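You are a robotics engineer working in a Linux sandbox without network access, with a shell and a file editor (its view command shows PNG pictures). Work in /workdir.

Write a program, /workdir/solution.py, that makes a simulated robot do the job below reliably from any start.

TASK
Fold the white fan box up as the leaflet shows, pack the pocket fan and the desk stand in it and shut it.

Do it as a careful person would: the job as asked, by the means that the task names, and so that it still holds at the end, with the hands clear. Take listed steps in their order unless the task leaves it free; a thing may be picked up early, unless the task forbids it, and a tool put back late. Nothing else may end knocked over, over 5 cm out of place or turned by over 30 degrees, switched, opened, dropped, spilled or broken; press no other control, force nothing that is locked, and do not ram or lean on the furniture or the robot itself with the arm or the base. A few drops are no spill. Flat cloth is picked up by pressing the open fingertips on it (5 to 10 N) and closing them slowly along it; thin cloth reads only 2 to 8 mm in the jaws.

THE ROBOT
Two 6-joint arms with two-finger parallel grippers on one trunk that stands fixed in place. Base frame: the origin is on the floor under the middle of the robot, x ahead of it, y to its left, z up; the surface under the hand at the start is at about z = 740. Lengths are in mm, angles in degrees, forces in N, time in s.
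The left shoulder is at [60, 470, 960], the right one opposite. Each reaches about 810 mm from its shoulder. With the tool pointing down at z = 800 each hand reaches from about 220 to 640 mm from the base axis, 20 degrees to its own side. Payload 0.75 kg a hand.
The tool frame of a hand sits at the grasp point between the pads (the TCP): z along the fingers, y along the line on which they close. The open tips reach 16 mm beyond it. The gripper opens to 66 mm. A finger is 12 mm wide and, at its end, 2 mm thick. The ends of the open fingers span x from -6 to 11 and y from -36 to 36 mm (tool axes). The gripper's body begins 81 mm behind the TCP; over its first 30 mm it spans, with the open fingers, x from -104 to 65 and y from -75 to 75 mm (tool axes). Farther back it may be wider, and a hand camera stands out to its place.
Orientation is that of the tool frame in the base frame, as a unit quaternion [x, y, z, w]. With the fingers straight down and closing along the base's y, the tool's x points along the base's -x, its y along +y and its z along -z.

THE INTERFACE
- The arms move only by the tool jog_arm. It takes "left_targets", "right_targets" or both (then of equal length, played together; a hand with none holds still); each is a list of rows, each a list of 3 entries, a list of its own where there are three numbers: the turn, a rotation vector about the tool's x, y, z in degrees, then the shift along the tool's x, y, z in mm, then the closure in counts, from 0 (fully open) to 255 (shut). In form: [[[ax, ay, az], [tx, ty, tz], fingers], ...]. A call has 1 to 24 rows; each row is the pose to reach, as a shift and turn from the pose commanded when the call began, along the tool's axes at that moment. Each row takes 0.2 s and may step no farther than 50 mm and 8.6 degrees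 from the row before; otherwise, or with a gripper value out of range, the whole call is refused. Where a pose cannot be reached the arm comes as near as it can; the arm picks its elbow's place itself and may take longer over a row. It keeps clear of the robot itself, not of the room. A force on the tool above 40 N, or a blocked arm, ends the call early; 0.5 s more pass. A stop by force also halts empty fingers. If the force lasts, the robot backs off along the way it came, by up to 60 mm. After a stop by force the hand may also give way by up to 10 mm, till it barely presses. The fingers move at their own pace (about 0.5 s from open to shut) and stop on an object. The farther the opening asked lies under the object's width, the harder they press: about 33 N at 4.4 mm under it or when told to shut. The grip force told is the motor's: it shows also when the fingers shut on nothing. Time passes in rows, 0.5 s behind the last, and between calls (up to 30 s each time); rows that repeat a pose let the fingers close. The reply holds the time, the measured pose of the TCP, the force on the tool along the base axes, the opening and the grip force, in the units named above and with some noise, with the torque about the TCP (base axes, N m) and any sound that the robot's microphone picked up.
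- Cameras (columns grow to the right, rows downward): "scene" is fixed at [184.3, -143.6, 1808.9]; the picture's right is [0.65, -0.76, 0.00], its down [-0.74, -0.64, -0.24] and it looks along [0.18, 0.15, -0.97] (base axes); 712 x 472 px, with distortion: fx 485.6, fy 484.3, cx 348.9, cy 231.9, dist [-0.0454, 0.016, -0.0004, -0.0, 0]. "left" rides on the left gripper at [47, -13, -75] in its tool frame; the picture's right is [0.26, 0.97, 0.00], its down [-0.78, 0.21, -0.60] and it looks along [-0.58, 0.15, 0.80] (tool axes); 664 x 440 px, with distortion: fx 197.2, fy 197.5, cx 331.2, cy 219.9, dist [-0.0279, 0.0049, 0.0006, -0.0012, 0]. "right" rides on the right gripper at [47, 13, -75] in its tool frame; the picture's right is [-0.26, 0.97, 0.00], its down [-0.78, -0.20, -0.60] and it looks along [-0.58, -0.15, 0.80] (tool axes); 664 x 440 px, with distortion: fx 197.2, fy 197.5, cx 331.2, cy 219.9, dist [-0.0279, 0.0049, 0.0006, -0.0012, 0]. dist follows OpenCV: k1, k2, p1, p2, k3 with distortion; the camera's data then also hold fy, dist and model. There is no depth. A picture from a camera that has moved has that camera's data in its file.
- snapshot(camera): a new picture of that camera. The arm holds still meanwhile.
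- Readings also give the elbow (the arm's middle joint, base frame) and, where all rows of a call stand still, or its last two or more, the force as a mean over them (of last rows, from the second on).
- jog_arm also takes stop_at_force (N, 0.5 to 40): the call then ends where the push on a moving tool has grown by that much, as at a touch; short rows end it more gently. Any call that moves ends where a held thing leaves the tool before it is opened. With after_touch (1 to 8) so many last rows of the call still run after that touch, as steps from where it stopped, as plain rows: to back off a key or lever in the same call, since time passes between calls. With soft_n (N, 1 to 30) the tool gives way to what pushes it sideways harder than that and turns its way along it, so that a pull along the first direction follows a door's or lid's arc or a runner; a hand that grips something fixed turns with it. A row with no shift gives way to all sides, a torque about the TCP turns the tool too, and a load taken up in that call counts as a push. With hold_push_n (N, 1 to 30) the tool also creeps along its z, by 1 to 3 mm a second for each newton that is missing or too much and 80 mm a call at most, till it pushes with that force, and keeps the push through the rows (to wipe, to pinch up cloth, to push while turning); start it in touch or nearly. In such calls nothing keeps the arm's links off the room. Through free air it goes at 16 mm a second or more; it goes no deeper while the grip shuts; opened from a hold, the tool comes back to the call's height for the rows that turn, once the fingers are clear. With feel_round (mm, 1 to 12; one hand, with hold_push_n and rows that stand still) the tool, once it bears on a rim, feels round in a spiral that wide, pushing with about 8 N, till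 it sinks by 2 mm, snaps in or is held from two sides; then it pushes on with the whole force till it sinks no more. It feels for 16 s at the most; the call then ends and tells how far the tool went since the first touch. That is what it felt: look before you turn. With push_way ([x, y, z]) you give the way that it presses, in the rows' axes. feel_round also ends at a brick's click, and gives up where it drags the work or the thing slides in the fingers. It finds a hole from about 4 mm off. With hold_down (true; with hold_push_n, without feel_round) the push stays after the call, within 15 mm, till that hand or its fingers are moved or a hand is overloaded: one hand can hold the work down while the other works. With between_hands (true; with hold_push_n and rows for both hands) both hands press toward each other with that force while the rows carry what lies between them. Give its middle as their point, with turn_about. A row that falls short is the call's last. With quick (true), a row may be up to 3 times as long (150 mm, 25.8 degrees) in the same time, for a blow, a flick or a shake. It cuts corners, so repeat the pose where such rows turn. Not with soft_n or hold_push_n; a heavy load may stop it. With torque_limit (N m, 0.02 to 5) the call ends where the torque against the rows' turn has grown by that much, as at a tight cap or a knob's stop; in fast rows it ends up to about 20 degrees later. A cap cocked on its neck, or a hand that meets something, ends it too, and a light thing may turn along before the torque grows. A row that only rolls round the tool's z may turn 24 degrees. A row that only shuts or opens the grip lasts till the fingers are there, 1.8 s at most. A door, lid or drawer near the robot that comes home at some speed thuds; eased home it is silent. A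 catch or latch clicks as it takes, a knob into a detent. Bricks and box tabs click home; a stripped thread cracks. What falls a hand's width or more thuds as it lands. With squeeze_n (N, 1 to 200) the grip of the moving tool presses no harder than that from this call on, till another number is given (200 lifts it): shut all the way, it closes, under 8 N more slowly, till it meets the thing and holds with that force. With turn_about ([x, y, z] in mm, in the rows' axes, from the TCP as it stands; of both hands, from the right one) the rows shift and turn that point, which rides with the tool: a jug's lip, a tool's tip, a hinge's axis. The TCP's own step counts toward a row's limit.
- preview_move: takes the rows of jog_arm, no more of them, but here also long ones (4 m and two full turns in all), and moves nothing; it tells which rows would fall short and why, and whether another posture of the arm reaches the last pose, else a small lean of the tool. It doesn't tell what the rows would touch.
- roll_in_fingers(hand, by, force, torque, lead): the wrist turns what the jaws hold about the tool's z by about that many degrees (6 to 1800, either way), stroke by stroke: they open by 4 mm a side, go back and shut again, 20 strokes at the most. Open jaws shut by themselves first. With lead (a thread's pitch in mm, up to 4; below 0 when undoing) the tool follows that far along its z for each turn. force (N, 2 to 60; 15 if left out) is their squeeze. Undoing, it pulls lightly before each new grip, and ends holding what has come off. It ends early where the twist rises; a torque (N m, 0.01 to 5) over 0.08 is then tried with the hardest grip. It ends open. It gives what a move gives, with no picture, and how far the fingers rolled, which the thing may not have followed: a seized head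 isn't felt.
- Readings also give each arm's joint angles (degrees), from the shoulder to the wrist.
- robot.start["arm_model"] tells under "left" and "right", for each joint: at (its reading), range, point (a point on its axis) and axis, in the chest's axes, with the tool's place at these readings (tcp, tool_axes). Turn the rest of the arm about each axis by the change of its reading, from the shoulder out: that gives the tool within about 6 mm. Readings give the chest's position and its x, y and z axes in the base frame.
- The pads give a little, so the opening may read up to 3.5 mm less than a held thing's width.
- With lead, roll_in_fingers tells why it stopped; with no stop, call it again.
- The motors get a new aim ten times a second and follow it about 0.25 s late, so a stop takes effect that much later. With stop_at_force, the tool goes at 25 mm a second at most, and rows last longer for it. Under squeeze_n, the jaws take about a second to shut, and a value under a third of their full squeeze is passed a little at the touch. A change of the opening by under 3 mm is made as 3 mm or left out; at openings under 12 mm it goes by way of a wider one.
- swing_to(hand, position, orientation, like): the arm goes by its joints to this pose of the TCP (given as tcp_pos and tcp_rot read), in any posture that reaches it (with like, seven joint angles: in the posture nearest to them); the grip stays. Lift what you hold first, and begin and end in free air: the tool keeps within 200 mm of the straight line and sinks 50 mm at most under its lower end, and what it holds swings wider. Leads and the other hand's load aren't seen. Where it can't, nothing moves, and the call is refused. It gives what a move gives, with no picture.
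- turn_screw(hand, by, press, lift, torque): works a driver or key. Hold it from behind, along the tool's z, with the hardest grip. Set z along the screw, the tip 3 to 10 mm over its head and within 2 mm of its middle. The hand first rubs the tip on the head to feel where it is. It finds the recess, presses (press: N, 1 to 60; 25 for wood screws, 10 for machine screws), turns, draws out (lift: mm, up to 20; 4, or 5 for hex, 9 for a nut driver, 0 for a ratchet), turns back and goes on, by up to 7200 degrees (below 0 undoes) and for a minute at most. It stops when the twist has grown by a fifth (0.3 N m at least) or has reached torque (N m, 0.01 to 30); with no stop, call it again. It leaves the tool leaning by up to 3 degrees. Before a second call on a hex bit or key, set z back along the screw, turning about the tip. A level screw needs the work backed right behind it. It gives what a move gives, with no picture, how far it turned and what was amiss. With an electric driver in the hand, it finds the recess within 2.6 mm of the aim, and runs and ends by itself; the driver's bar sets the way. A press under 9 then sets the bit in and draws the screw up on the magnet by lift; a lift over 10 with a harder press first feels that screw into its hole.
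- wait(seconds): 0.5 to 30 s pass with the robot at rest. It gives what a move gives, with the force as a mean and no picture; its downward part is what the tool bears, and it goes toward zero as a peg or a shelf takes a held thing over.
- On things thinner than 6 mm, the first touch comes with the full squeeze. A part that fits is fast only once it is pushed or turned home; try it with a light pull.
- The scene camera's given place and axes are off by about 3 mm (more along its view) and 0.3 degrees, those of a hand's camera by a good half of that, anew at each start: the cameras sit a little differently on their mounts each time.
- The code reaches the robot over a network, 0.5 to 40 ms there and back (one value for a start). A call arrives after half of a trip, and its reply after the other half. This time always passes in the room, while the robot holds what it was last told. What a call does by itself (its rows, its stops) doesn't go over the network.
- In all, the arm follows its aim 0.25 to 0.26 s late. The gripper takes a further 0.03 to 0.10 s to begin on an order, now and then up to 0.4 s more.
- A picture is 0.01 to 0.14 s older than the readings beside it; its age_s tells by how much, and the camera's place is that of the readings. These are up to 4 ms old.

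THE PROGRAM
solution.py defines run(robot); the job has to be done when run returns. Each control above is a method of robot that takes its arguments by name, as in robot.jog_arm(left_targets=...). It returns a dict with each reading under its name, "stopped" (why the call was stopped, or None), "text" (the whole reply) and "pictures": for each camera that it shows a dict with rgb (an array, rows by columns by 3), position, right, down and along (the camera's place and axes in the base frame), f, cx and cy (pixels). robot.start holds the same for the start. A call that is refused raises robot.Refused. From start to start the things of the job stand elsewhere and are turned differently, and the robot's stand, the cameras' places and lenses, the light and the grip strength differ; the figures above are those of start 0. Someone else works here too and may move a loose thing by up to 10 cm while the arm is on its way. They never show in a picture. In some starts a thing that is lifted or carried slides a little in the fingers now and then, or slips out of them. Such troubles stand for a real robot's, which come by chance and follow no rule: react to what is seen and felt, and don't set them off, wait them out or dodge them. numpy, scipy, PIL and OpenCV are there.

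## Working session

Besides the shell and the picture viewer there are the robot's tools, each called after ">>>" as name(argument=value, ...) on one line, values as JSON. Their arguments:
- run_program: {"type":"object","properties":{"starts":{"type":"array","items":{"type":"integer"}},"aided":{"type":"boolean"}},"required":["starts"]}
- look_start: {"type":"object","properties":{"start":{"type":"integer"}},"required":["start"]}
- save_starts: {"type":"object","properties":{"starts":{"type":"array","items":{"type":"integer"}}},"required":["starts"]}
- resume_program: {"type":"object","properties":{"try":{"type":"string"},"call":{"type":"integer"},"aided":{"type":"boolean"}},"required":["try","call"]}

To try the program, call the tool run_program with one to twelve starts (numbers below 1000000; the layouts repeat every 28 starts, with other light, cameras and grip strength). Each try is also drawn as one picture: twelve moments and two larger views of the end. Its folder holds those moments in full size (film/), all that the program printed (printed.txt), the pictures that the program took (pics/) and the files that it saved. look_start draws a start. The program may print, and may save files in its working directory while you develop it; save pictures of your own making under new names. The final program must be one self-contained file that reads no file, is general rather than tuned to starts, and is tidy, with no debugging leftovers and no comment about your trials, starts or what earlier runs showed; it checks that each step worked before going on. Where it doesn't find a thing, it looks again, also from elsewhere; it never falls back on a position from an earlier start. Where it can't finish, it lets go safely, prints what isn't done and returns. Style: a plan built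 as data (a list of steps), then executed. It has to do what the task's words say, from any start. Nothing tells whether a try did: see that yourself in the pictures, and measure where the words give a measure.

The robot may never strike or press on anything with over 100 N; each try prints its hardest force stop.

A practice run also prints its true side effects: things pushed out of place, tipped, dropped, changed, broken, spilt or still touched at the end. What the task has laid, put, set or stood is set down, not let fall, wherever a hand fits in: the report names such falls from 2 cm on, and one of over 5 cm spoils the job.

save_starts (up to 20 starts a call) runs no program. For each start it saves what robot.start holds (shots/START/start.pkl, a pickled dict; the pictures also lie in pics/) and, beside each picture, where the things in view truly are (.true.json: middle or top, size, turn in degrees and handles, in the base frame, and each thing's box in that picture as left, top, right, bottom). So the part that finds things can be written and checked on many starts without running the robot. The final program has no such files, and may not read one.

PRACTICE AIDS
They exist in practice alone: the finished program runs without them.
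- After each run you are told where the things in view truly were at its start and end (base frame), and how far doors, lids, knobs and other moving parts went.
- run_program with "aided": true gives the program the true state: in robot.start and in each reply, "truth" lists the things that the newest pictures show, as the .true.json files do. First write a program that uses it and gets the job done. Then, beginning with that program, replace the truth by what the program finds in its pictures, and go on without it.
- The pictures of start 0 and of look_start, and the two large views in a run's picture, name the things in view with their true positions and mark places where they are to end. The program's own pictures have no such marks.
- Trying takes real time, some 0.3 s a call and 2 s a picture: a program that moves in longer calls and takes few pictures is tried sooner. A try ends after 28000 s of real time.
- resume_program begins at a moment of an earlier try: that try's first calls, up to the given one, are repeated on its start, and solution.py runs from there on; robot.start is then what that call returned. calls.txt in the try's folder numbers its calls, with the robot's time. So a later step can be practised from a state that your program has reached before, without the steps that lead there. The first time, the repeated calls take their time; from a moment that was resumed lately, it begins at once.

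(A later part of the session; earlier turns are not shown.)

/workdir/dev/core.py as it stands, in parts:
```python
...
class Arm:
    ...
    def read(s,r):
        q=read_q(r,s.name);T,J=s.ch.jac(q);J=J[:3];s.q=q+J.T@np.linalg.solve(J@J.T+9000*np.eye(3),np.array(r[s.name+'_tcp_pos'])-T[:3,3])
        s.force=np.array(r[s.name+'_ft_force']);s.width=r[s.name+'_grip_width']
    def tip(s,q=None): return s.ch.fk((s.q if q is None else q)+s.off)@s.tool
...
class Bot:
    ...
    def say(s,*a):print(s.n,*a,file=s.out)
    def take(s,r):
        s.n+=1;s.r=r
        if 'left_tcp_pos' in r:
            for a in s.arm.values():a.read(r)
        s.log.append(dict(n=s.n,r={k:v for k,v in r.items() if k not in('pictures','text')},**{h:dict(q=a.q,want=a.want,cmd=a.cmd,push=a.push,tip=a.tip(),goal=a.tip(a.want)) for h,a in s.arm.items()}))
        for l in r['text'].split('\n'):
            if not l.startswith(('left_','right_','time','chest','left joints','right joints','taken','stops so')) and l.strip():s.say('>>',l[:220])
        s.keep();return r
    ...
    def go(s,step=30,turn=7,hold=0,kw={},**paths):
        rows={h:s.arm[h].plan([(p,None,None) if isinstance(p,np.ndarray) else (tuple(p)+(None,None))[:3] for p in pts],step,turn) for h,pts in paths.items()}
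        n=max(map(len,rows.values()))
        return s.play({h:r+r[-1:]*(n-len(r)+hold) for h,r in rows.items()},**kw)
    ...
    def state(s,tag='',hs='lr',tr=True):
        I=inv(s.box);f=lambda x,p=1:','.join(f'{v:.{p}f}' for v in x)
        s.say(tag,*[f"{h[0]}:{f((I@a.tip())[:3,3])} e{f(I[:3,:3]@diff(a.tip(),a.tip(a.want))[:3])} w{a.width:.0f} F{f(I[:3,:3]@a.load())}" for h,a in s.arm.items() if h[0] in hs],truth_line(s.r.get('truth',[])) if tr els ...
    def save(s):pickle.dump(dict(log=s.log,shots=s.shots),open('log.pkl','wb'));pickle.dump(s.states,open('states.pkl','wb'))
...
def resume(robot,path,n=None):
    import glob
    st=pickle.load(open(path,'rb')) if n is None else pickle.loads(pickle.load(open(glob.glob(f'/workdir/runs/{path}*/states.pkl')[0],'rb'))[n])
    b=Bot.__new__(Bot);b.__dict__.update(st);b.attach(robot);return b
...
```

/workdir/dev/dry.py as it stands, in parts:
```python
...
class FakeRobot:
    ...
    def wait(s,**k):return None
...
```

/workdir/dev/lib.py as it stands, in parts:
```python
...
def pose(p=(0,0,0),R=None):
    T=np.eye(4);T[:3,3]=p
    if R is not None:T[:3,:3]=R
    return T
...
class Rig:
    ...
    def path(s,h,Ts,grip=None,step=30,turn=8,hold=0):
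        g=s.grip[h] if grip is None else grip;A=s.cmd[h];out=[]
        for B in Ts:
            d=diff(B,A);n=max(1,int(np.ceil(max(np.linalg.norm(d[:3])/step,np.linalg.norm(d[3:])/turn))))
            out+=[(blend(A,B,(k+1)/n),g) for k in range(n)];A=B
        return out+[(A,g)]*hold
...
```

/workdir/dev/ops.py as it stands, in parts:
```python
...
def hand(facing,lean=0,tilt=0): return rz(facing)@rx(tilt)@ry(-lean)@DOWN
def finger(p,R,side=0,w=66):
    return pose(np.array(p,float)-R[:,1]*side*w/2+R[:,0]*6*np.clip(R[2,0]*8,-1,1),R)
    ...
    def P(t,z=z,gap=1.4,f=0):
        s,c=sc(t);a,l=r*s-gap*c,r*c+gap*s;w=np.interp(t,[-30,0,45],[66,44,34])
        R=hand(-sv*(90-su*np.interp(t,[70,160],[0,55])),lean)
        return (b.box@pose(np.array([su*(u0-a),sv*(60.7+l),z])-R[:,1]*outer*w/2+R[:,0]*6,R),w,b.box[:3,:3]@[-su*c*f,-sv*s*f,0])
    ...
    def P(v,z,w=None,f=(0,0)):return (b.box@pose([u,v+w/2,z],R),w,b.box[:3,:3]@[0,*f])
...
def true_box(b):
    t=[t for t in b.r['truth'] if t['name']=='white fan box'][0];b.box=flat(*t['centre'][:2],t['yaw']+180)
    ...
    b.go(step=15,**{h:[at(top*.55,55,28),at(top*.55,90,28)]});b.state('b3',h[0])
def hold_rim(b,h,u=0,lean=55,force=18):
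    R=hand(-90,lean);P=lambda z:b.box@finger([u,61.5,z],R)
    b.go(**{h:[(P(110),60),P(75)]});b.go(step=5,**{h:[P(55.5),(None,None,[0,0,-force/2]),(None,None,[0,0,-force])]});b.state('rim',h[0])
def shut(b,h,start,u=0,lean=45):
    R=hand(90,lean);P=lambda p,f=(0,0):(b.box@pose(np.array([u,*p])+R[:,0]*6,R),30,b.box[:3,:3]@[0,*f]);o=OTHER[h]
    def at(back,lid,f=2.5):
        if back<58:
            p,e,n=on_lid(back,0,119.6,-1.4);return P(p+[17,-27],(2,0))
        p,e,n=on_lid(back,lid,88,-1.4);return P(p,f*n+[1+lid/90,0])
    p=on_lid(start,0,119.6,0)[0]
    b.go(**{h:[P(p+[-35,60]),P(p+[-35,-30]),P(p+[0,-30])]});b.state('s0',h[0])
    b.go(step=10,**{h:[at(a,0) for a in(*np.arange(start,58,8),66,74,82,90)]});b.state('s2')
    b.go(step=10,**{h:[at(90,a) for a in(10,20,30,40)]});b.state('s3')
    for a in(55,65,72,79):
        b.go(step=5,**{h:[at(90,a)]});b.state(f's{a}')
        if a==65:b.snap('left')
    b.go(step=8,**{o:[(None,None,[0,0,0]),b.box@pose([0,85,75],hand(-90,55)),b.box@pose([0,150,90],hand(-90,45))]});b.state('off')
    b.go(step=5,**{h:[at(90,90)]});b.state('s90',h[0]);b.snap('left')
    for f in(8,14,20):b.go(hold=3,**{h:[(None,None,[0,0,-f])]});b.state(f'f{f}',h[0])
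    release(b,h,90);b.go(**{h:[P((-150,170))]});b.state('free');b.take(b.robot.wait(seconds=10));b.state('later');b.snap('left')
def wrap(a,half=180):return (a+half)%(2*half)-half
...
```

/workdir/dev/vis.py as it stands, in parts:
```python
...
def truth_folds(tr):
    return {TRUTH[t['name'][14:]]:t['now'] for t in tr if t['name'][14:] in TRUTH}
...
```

View /tmp/m.png

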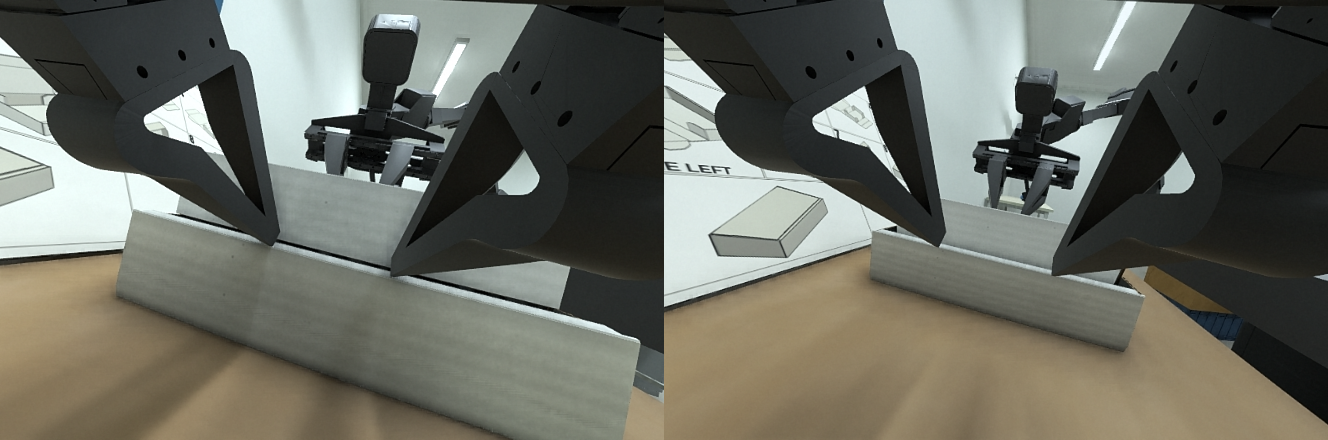

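```bash
cd /workdir; grep -n snapshot runs/061_start21/calls.txt | tail -4
python3 - <<'E'
s=open('dev/ops.py').read()
s=s.replace("def hold_rim(b,h,u=0,lean=55,force=18):","def hold_rim(b,h,u=0,lean=30,force=18):").replace("def shut(b,h,start,u=0,lean=45):","def shut(b,h,start,u=-45,lean=50):").replace("(P(110),60)","(P(110),30)").replace("for a in(55,65,72,79):","for a in(55,62,68,74):").replace("if a==65:b.snap","if a==68:b.snap")
s=s.replace("b.box@pose([0,85,75],hand(-90,55)),b.box@pose([0,150,90],hand(-90,45))]","b.box@pose([25,66,66],hand(-90,30)),b.box@pose([25,150,90],hand(-90,40))]").replace("f*n+[1+lid/90,0]","f*n+[1.5-lid/45,0]").replace("for f in(8,14,20):b.go(hold=3,**{h:[(None,None,[0,0,-f])]});b.state(f'f{f}',h[0])\n    release","for f in(8,14):b.go(hold=3,**{h:[(None,None,[0,0,-f])]});b.state(f'f{f}',h[0])\n    release")
open('dev/ops.py','w').write(s)
E
cat > solution.py <<'E'
import sys; sys.path.insert(0,'/workdir/dev')
from ops import *
def run(robot):
    b=resume(robot,'061',413)
    try: exp(b)
    finally: b.save()
def exp(b):
    true_box(b);hold_rim(b,'left',25);shut(b,'right',29)
E
```

```text
413:413 760.8 s snapshot
421:421 780.3 s snapshot
426:426 788.0 s snapshot
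433:433 805.4 s snapshot
```

>>> resume_program(try="061_start21", call=413, aided=true)

```text
start 21: the program ran to its end; ended at 804 s after 19 calls; force stops 0; side effects: none; picture: runs/062_start21/film.png
truly, at the start (base frame, mm): white fan box middle [393.0, 94.0, 741.0], turned -178.0 degrees; pocket fan middle [329.0, 394.0, 751.0], turned 43.0 degrees; white fan box inside top [393.0, 93.0, 743.0], turned -178.0 degrees; desk stand middle [471.0, -259.0, 748.0], turned -125.0 degrees; white fan box inner wall middle [388.0, 244.0, 741.0], turned to -0.0 degrees (shut 90.0, open 0.0); white fan box wall top middle [389.0, 215.0, 741.0], turned to -0.0 degrees (shut 90.0, open 0.0); white fan box front wall middle [390.0, 185.0, 741.0], turned to -0.0 degrees (shut 90.0, open 0.0); white fan box left front ear middle [543.0, 189.0, 741.0], turned to -0.0 degrees (shut 90.0, open 0.0); white fan box right back ear middle [243.0, -1.0, 741.0], turned to 0.0 degrees (shut 90.0, open 0.0); white fan box right lid wing middle [258.0, -90.0, 741.0], turned to 0.0 degrees (shut 90.0, open 0.0); white fan box back wall middle [396.0, 4.0, 741.0], turned to -0.0 degrees (shut 90.0, open 0.0); white fan box right side middle [240.0, 89.0, 741.0], turned to 0.0 degrees (shut 90.0, open 0.0); white fan box lid middle [399.0, -82.0, 741.0], turned to -0.0 degrees (shut 90.0, open 0.0); white fan box left side middle [546.0, 99.0, 741.0], turned to 0.0 degrees (shut 90.0, open 0.0); white fan box lid flap middle [402.0, -163.0, 741.0], turned to -0.0 degrees (shut 90.0, open 0.0); white fan box right front ear middle [237.0, 179.0, 741.0], turned to -0.0 degrees (shut 90.0, open 0.0)
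truly, at the end (base frame, mm): white fan box middle [434.0, 33.0, 741.0], turned 180.0 degrees; pocket fan middle [462.0, 26.0, 754.0], turned -1.0 degrees; white fan box inside top [434.0, 32.0, 743.0], turned 180.0 degrees; desk stand middle [350.0, 32.0, 751.0], turned -144.0 degrees; white fan box wall top middle [435.0, 94.0, 795.0], turned to 80.5 degrees (shut 90.0, open 0.0); white fan box front wall middle [435.0, 98.0, 768.0], turned to 89.5 degrees (shut 90.0, open 0.0); white fan box lid middle [434.0, -48.0, 840.0], turned to 54.1 degrees (shut 90.0, open 0.0); white fan box inner wall middle [435.0, 91.0, 770.0], turned to 98.6 degrees (shut 90.0, open 0.0); white fan box lid flap middle [434.0, -12.0, 887.0], turned to 99.0 degrees (shut 90.0, open 0.0); white fan box right lid wing middle [315.0, -28.0, 838.0], turned to 97.4 degrees (shut 90.0, open 0.0); white fan box back wall middle [434.0, -47.0, 762.0], turned to 51.4 degrees (shut 90.0, open 0.0); white fan box right back ear middle [337.0, -28.0, 768.0], turned to 87.2 degrees (shut 90.0, open 0.0); white fan box left side middle [561.0, 33.0, 768.0], turned to 89.7 degrees (shut 90.0, open 0.0); white fan box left lid wing middle [553.0, -29.0, 838.0], turned to 99.4 degrees (shut 90.0, open 0.0); white fan box left back ear middle [531.0, -29.0, 768.0], turned to 87.1 degrees (shut 90.0, open 0.0); white fan box right side middle [308.0, 34.0, 768.0], turned to 89.6 degrees (shut 90.0, open 0.0)
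truly, parts that move: white fan box inner wall turns from 90 (shut) to 0 (open) degrees: -0 at the start, -0 to 98.7 on the way, 98.6 at the end; white fan box wall top turns from 90 (shut) to 0 (open) degrees: -0 at the start, -0 to 80.5 on the way, 80.5 at the end; white fan box front wall turns from 90 (shut) to 0 (open) degrees: -0 at the start, -0 to 90.4 on the way, 89.5 at the end; white fan box left front ear turns from 90 (shut) to 0 (open) degrees: -0 at the start, -0 to -0 on the way, -0 at the end; white fan box right back ear turns from 90 (shut) to 0 (open) degrees: 0 at the start, 0 to 91.3 on the way, 87.2 at the end; white fan box right lid wing turns from 90 (shut) to 0 (open) degrees: 0 at the start, 0 to 97.4 on the way, 97.4 at the end; white fan box back wall turns from 90 (shut) to 0 (open) degrees: -0 at the start, -0 to 90.5 on the way, 51.4 at the end; white fan box right side turns from 90 (shut) to 0 (open) degrees: 0 at the start, 0 to 89.6 on the way, 89.6 at the end
```

```bash
cd /workdir; dev/o 3 -3
```

```text
runs/062_start21
415 rim l:26.7,57.6,58.5 e1.7,1.3,-0.0 w30 F-2.4,0.7,-17.7 | 434,33,741 y0 back=29 front=90 inner=99 Fbe=85 Fw=100 Fs=90 flap=100 Nbe=87 Nw=97 Ns=89 rim=80
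416 s0 r:-46.4,-219.4,50.6 e-1.4,-0.5,0.1 w30 F1.4,1.6,-2.0 | 434,33,741 y0
417 s2 l:26.8,58.0,58.4 e1.8,1.7,-0.1 w30 F-1.5,-0.2,-17.8 r:-44.5,-67.6,138.9 e0.5,1.7,1.2 w30 F-1.5,1.4,0.3 | 434,33,742 y0 back=85 Fbe=89 lid=7 Nbe=89
418 s3 l:26.8,58.0,58.4 e1.8,1.7,-0.1 w30 F-1.5,-0.2,-17.8 r:-40.7,-14.4,118.9 e4.3,-1.9,0.8 w30 F-3.4,2.1,-2.7 | 434,33,742 y0 back=90 lid=37
419 s55 l:26.7,58.0,58.4 e1.7,1.7,-0.1 w30 F-1.3,-0.4,-18.0 r:-41.0,2.4,101.6 e4.0,-1.0,0.3 w30 F-4.7,-1.5,-1.9 | 434,33,741 y0 lid=56
420 s62 l:26.8,58.6,58.4 e1.8,2.3,-0.1 w30 F-0.8,-1.3,-18.5 r:-40.4,7.2,96.0 e4.6,-1.9,3.7 w30 F0.3,7.2,-6.8 | 435,33,742 y0 Fbe=91 lid=61 Nbe=91
421 s68 l:26.8,58.2,58.4 e1.8,1.9,-0.1 w30 F-0.9,-0.9,-18.2 r:-40.9,11.6,84.8 e4.2,-1.5,0.9 w30 F-2.3,1.8,-3.5 | 435,33,741 y0 lid=71 flap=102
423 s74 l:27.1,58.6,57.7 e2.1,2.3,-0.8 w30 F-1.6,-0.5,-17.3 r:-40.6,14.3,75.1 e4.4,-1.9,-0.2 w30 F-2.8,1.1,-2.9 | 435,33,741 y0 lid=79 flap=100
424 off l:25.3,150.2,87.3 e0.3,0.2,-2.7 w30 F-1.0,1.1,3.9 r:-41.1,14.8,74.2 e3.9,-1.5,-1.1 w30 F-3.6,-0.8,-1.8 | 434,33,741 y0
425 s90 r:-43.5,22.5,57.1 e1.5,2.5,6.0 w30 F-1.5,-3.3,-4.5 | 434,33,741 y0 lid=93
427 f8 r:-45.1,24.8,56.9 e-0.1,4.8,5.8 w30 F-1.5,-5.1,-8.3 | 434,33,741 y0
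428 f14 r:-45.2,24.9,56.7 e-0.2,4.9,5.6 w30 F-2.0,-6.2,-13.8 | 434,33,741 y0
430 free l:24.1,150.4,88.3 e-0.9,0.4,-1.7 w30 F1.0,-0.5,1.2 r:-43.6,-150.7,165.0 e1.4,3.2,-0.4 w30 F-4.2,-6.1,3.3 | 434,33,741 y0 back=51 Fbe=87 lid=54 Nbe=87
431 later l:23.8,150.4,89.8 e-1.2,0.4,-0.2 w30 F2.3,-1.7,-1.1 r:-45.6,-151.5,165.8 e-0.6,2.3,0.4 w30 F-0.7,-2.4,0.4 | 434,33,741 y0
```

```bash
cd /workdir
cat > solution.py <<'E'
import sys; sys.path.insert(0,'/workdir/dev')
from ops import *
def run(robot):
    b=resume(robot,'062',428)
    try: exp(b)
    finally: b.save()
def exp(b):
    T=b.arm['right'].tip(b.arm['right'].want)
    b.go(left=[b.box@finger([25,100,100],hand(-90,50))])
    for k in range(5):b.take(robot_wait(b,30))
    b.go(right=[(None,None,[0,0,0])]);b.state('0','r')
    for z in(8,12,16,22,30,40,55,75):
        b.go(step=4,hold=2,right=[pose([0,-z*z/200,z])@T]);b.state(f'{z}','r');b.say({k:v for k,v in truth_folds(b.r['truth']).items() if k in('lid','back','flap')})
    b.go(right=[b.box@pose([-45,-180,190],hand(90,50))]);b.state('free')
def robot_wait(b,t):return b.robot.wait(seconds=t)
E
```

```text
(no output)
```

>>> resume_program(try="062_start21", call=428, aided=true)

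```text
start 21: the program ran to its end; ended at 959 s after 16 calls; force stops 0; side effects: none; picture: runs/063_start21/film.png
truly, at the start (base frame, mm): white fan box middle [393.0, 94.0, 741.0], turned -178.0 degrees; pocket fan middle [329.0, 394.0, 751.0], turned 43.0 degrees; white fan box inside top [393.0, 93.0, 743.0], turned -178.0 degrees; desk stand middle [471.0, -259.0, 748.0], turned -125.0 degrees; white fan box inner wall middle [388.0, 244.0, 741.0], turned to -0.0 degrees (shut 90.0, open 0.0); white fan box wall top middle [389.0, 215.0, 741.0], turned to -0.0 degrees (shut 90.0, open 0.0); white fan box front wall middle [390.0, 185.0, 741.0], turned to -0.0 degrees (shut 90.0, open 0.0); white fan box left front ear middle [543.0, 189.0, 741.0], turned to -0.0 degrees (shut 90.0, open 0.0); white fan box right back ear middle [243.0, -1.0, 741.0], turned to 0.0 degrees (shut 90.0, open 0.0); white fan box right lid wing middle [258.0, -90.0, 741.0], turned to 0.0 degrees (shut 90.0, open 0.0); white fan box back wall middle [396.0, 4.0, 741.0], turned to -0.0 degrees (shut 90.0, open 0.0); white fan box right side middle [240.0, 89.0, 741.0], turned to 0.0 degrees (shut 90.0, open 0.0); white fan box lid middle [399.0, -82.0, 741.0], turned to -0.0 degrees (shut 90.0, open 0.0); white fan box left side middle [546.0, 99.0, 741.0], turned to 0.0 degrees (shut 90.0, open 0.0); white fan box lid flap middle [402.0, -163.0, 741.0], turned to -0.0 degrees (shut 90.0, open 0.0); white fan box right front ear middle [237.0, 179.0, 741.0], turned to -0.0 degrees (shut 90.0, open 0.0)
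truly, at the end (base frame, mm): white fan box middle [435.0, 33.0, 741.0], turned 180.0 degrees; pocket fan middle [459.0, 24.0, 754.0], turned 0.0 degrees; white fan box inside top [435.0, 31.0, 743.0], turned 180.0 degrees; desk stand middle [353.0, 31.0, 751.0], turned -143.0 degrees; white fan box wall top middle [435.0, 94.0, 795.0], turned to 80.6 degrees (shut 90.0, open 0.0); white fan box front wall middle [435.0, 97.0, 768.0], turned to 89.5 degrees (shut 90.0, open 0.0); white fan box inner wall middle [435.0, 90.0, 770.0], turned to 98.6 degrees (shut 90.0, open 0.0); white fan box lid flap middle [435.0, -8.0, 885.0], turned to 98.9 degrees (shut 90.0, open 0.0); white fan box lid middle [435.0, -46.0, 839.0], turned to 56.2 degrees (shut 90.0, open 0.0); white fan box left side middle [561.0, 32.0, 768.0], turned to 89.9 degrees (shut 90.0, open 0.0); white fan box right lid wing middle [316.0, -27.0, 836.0], turned to 99.2 degrees (shut 90.0, open 0.0); white fan box left back ear middle [532.0, -30.0, 768.0], turned to 87.3 degrees (shut 90.0, open 0.0); white fan box right side middle [308.0, 33.0, 768.0], turned to 89.9 degrees (shut 90.0, open 0.0); white fan box back wall middle [435.0, -48.0, 762.0], turned to 51.8 degrees (shut 90.0, open 0.0); leaflet middle [737.0, 29.0, 873.0], turned -90.0 degrees
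truly, parts that move: white fan box inner wall turns from 90 (shut) to 0 (open) degrees: -0 at the start, -0 to 98.7 on the way, 98.6 at the end; white fan box wall top turns from 90 (shut) to 0 (open) degrees: -0 at the start, -0 to 80.6 on the way, 80.6 at the end; white fan box front wall turns from 90 (shut) to 0 (open) degrees: -0 at the start, -0 to 90.4 on the way, 89.5 at the end; white fan box left front ear turns from 90 (shut) to 0 (open) degrees: -0 at the start, -0 to -0 on the way, -0 at the end; white fan box right back ear turns from 90 (shut) to 0 (open) degrees: 0 at the start, 0 to 91.3 on the way, 87.3 at the end; white fan box right lid wing turns from 90 (shut) to 0 (open) degrees: 0 at the start, 0 to 110.8 on the way, 99.2 at the end; white fan box back wall turns from 90 (shut) to 0 (open) degrees: -0 at the start, -0 to 90.5 on the way, 51.8 at the end; white fan box right side turns from 90 (shut) to 0 (open) degrees: 0 at the start, 0 to 89.9 on the way, 89.9 at the end
```

```bash
cd /workdir; dev/o
```

```text
runs/063_start21
435 0 r:-44.5,24.8,55.0 e0.5,4.7,3.9 w30 F-3.1,-7.3,2.0 | 435,33,741 y0 back=89 front=90 inner=99 Fbe=90 Fw=106 Fs=90 lid=96 flap=110 Nbe=90 Nw=106 Ns=90 rim=81
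436 8 r:-47.2,21.2,59.2 e-2.2,1.5,0.1 w30 F-2.1,-5.9,1.3 | 435,33,741 y0 Fw=100 flap=99 Nw=99
436 {'lid': 94.3, 'flap': 98.9, 'back': 87.8}
437 12 r:-46.9,20.2,61.6 e-1.9,0.9,-1.5 w30 F-1.3,-4.2,2.1 | 435,33,741 y0 back=88 lid=93
437 {'lid': 92.6, 'flap': 98.9, 'back': 87.7}
438 16 r:-45.9,20.3,67.7 e-0.9,1.6,0.6 w30 F-1.3,-3.6,1.0 | 435,33,741 y0 lid=89
438 {'lid': 88.8, 'flap': 98.9, 'back': 87.4}
439 22 r:-46.2,19.5,72.6 e-1.2,1.9,-0.5 w30 F-2.7,-6.5,2.5 | 435,33,741 y0 lid=85
439 {'lid': 85.4, 'flap': 98.9, 'back': 87.1}
440 30 r:-46.2,17.2,81.0 e-1.2,1.6,-0.1 w30 F-1.7,-4.4,1.4 | 435,33,741 y0 lid=80
440 {'lid': 79.9, 'flap': 98.9, 'back': 86.5}
441 40 r:-46.3,13.6,89.9 e-1.3,1.6,-1.2 w30 F-2.1,-5.3,2.5 | 435,33,741 y0 back=86 lid=74
441 {'lid': 74.1, 'flap': 98.9, 'back': 85.7}
442 55 r:-45.8,7.1,104.1 e-0.8,2.2,-2.0 w30 F-3.4,-7.2,3.7 | 435,33,741 y0 back=84 lid=65
442 {'lid': 65.1, 'flap': 98.9, 'back': 83.8}
443 75 r:-45.9,-5.8,124.6 e-0.8,2.3,-1.5 w30 F-3.6,-7.2,3.0 | 435,33,741 y0 back=78 lid=57
443 {'lid': 56.6, 'flap': 98.9, 'back': 78.0}
444 free l:28.2,95.8,101.1 e3.2,-0.4,-3.5 w30 F-6.1,4.4,5.7 r:-43.1,-177.4,191.1 e1.9,2.6,1.1 w30 F-3.5,-5.5,2.8 | 435,33,741 y0 back=52 Fbe=87 Nbe=87
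```

```bash
cd /workdir; ls; wc -l dev/*.py; ls runs | tail -5
```

```text
dev
pics
runs
shots
solution.py
start0
   22 dev/cmdfit.py
  148 dev/core.py
   21 dev/dry.py
   35 dev/exp12.py
    6 dev/jl.py
    9 dev/leaf.py
    9 dev/lg.py
  114 dev/lib.py
   12 dev/maps.py
   14 dev/mont.py
  189 dev/ops.py
   15 dev/show.py
  103 dev/vis.py
  697 total
059_start21
060_start21
061_start21
062_start21
063_start21
```

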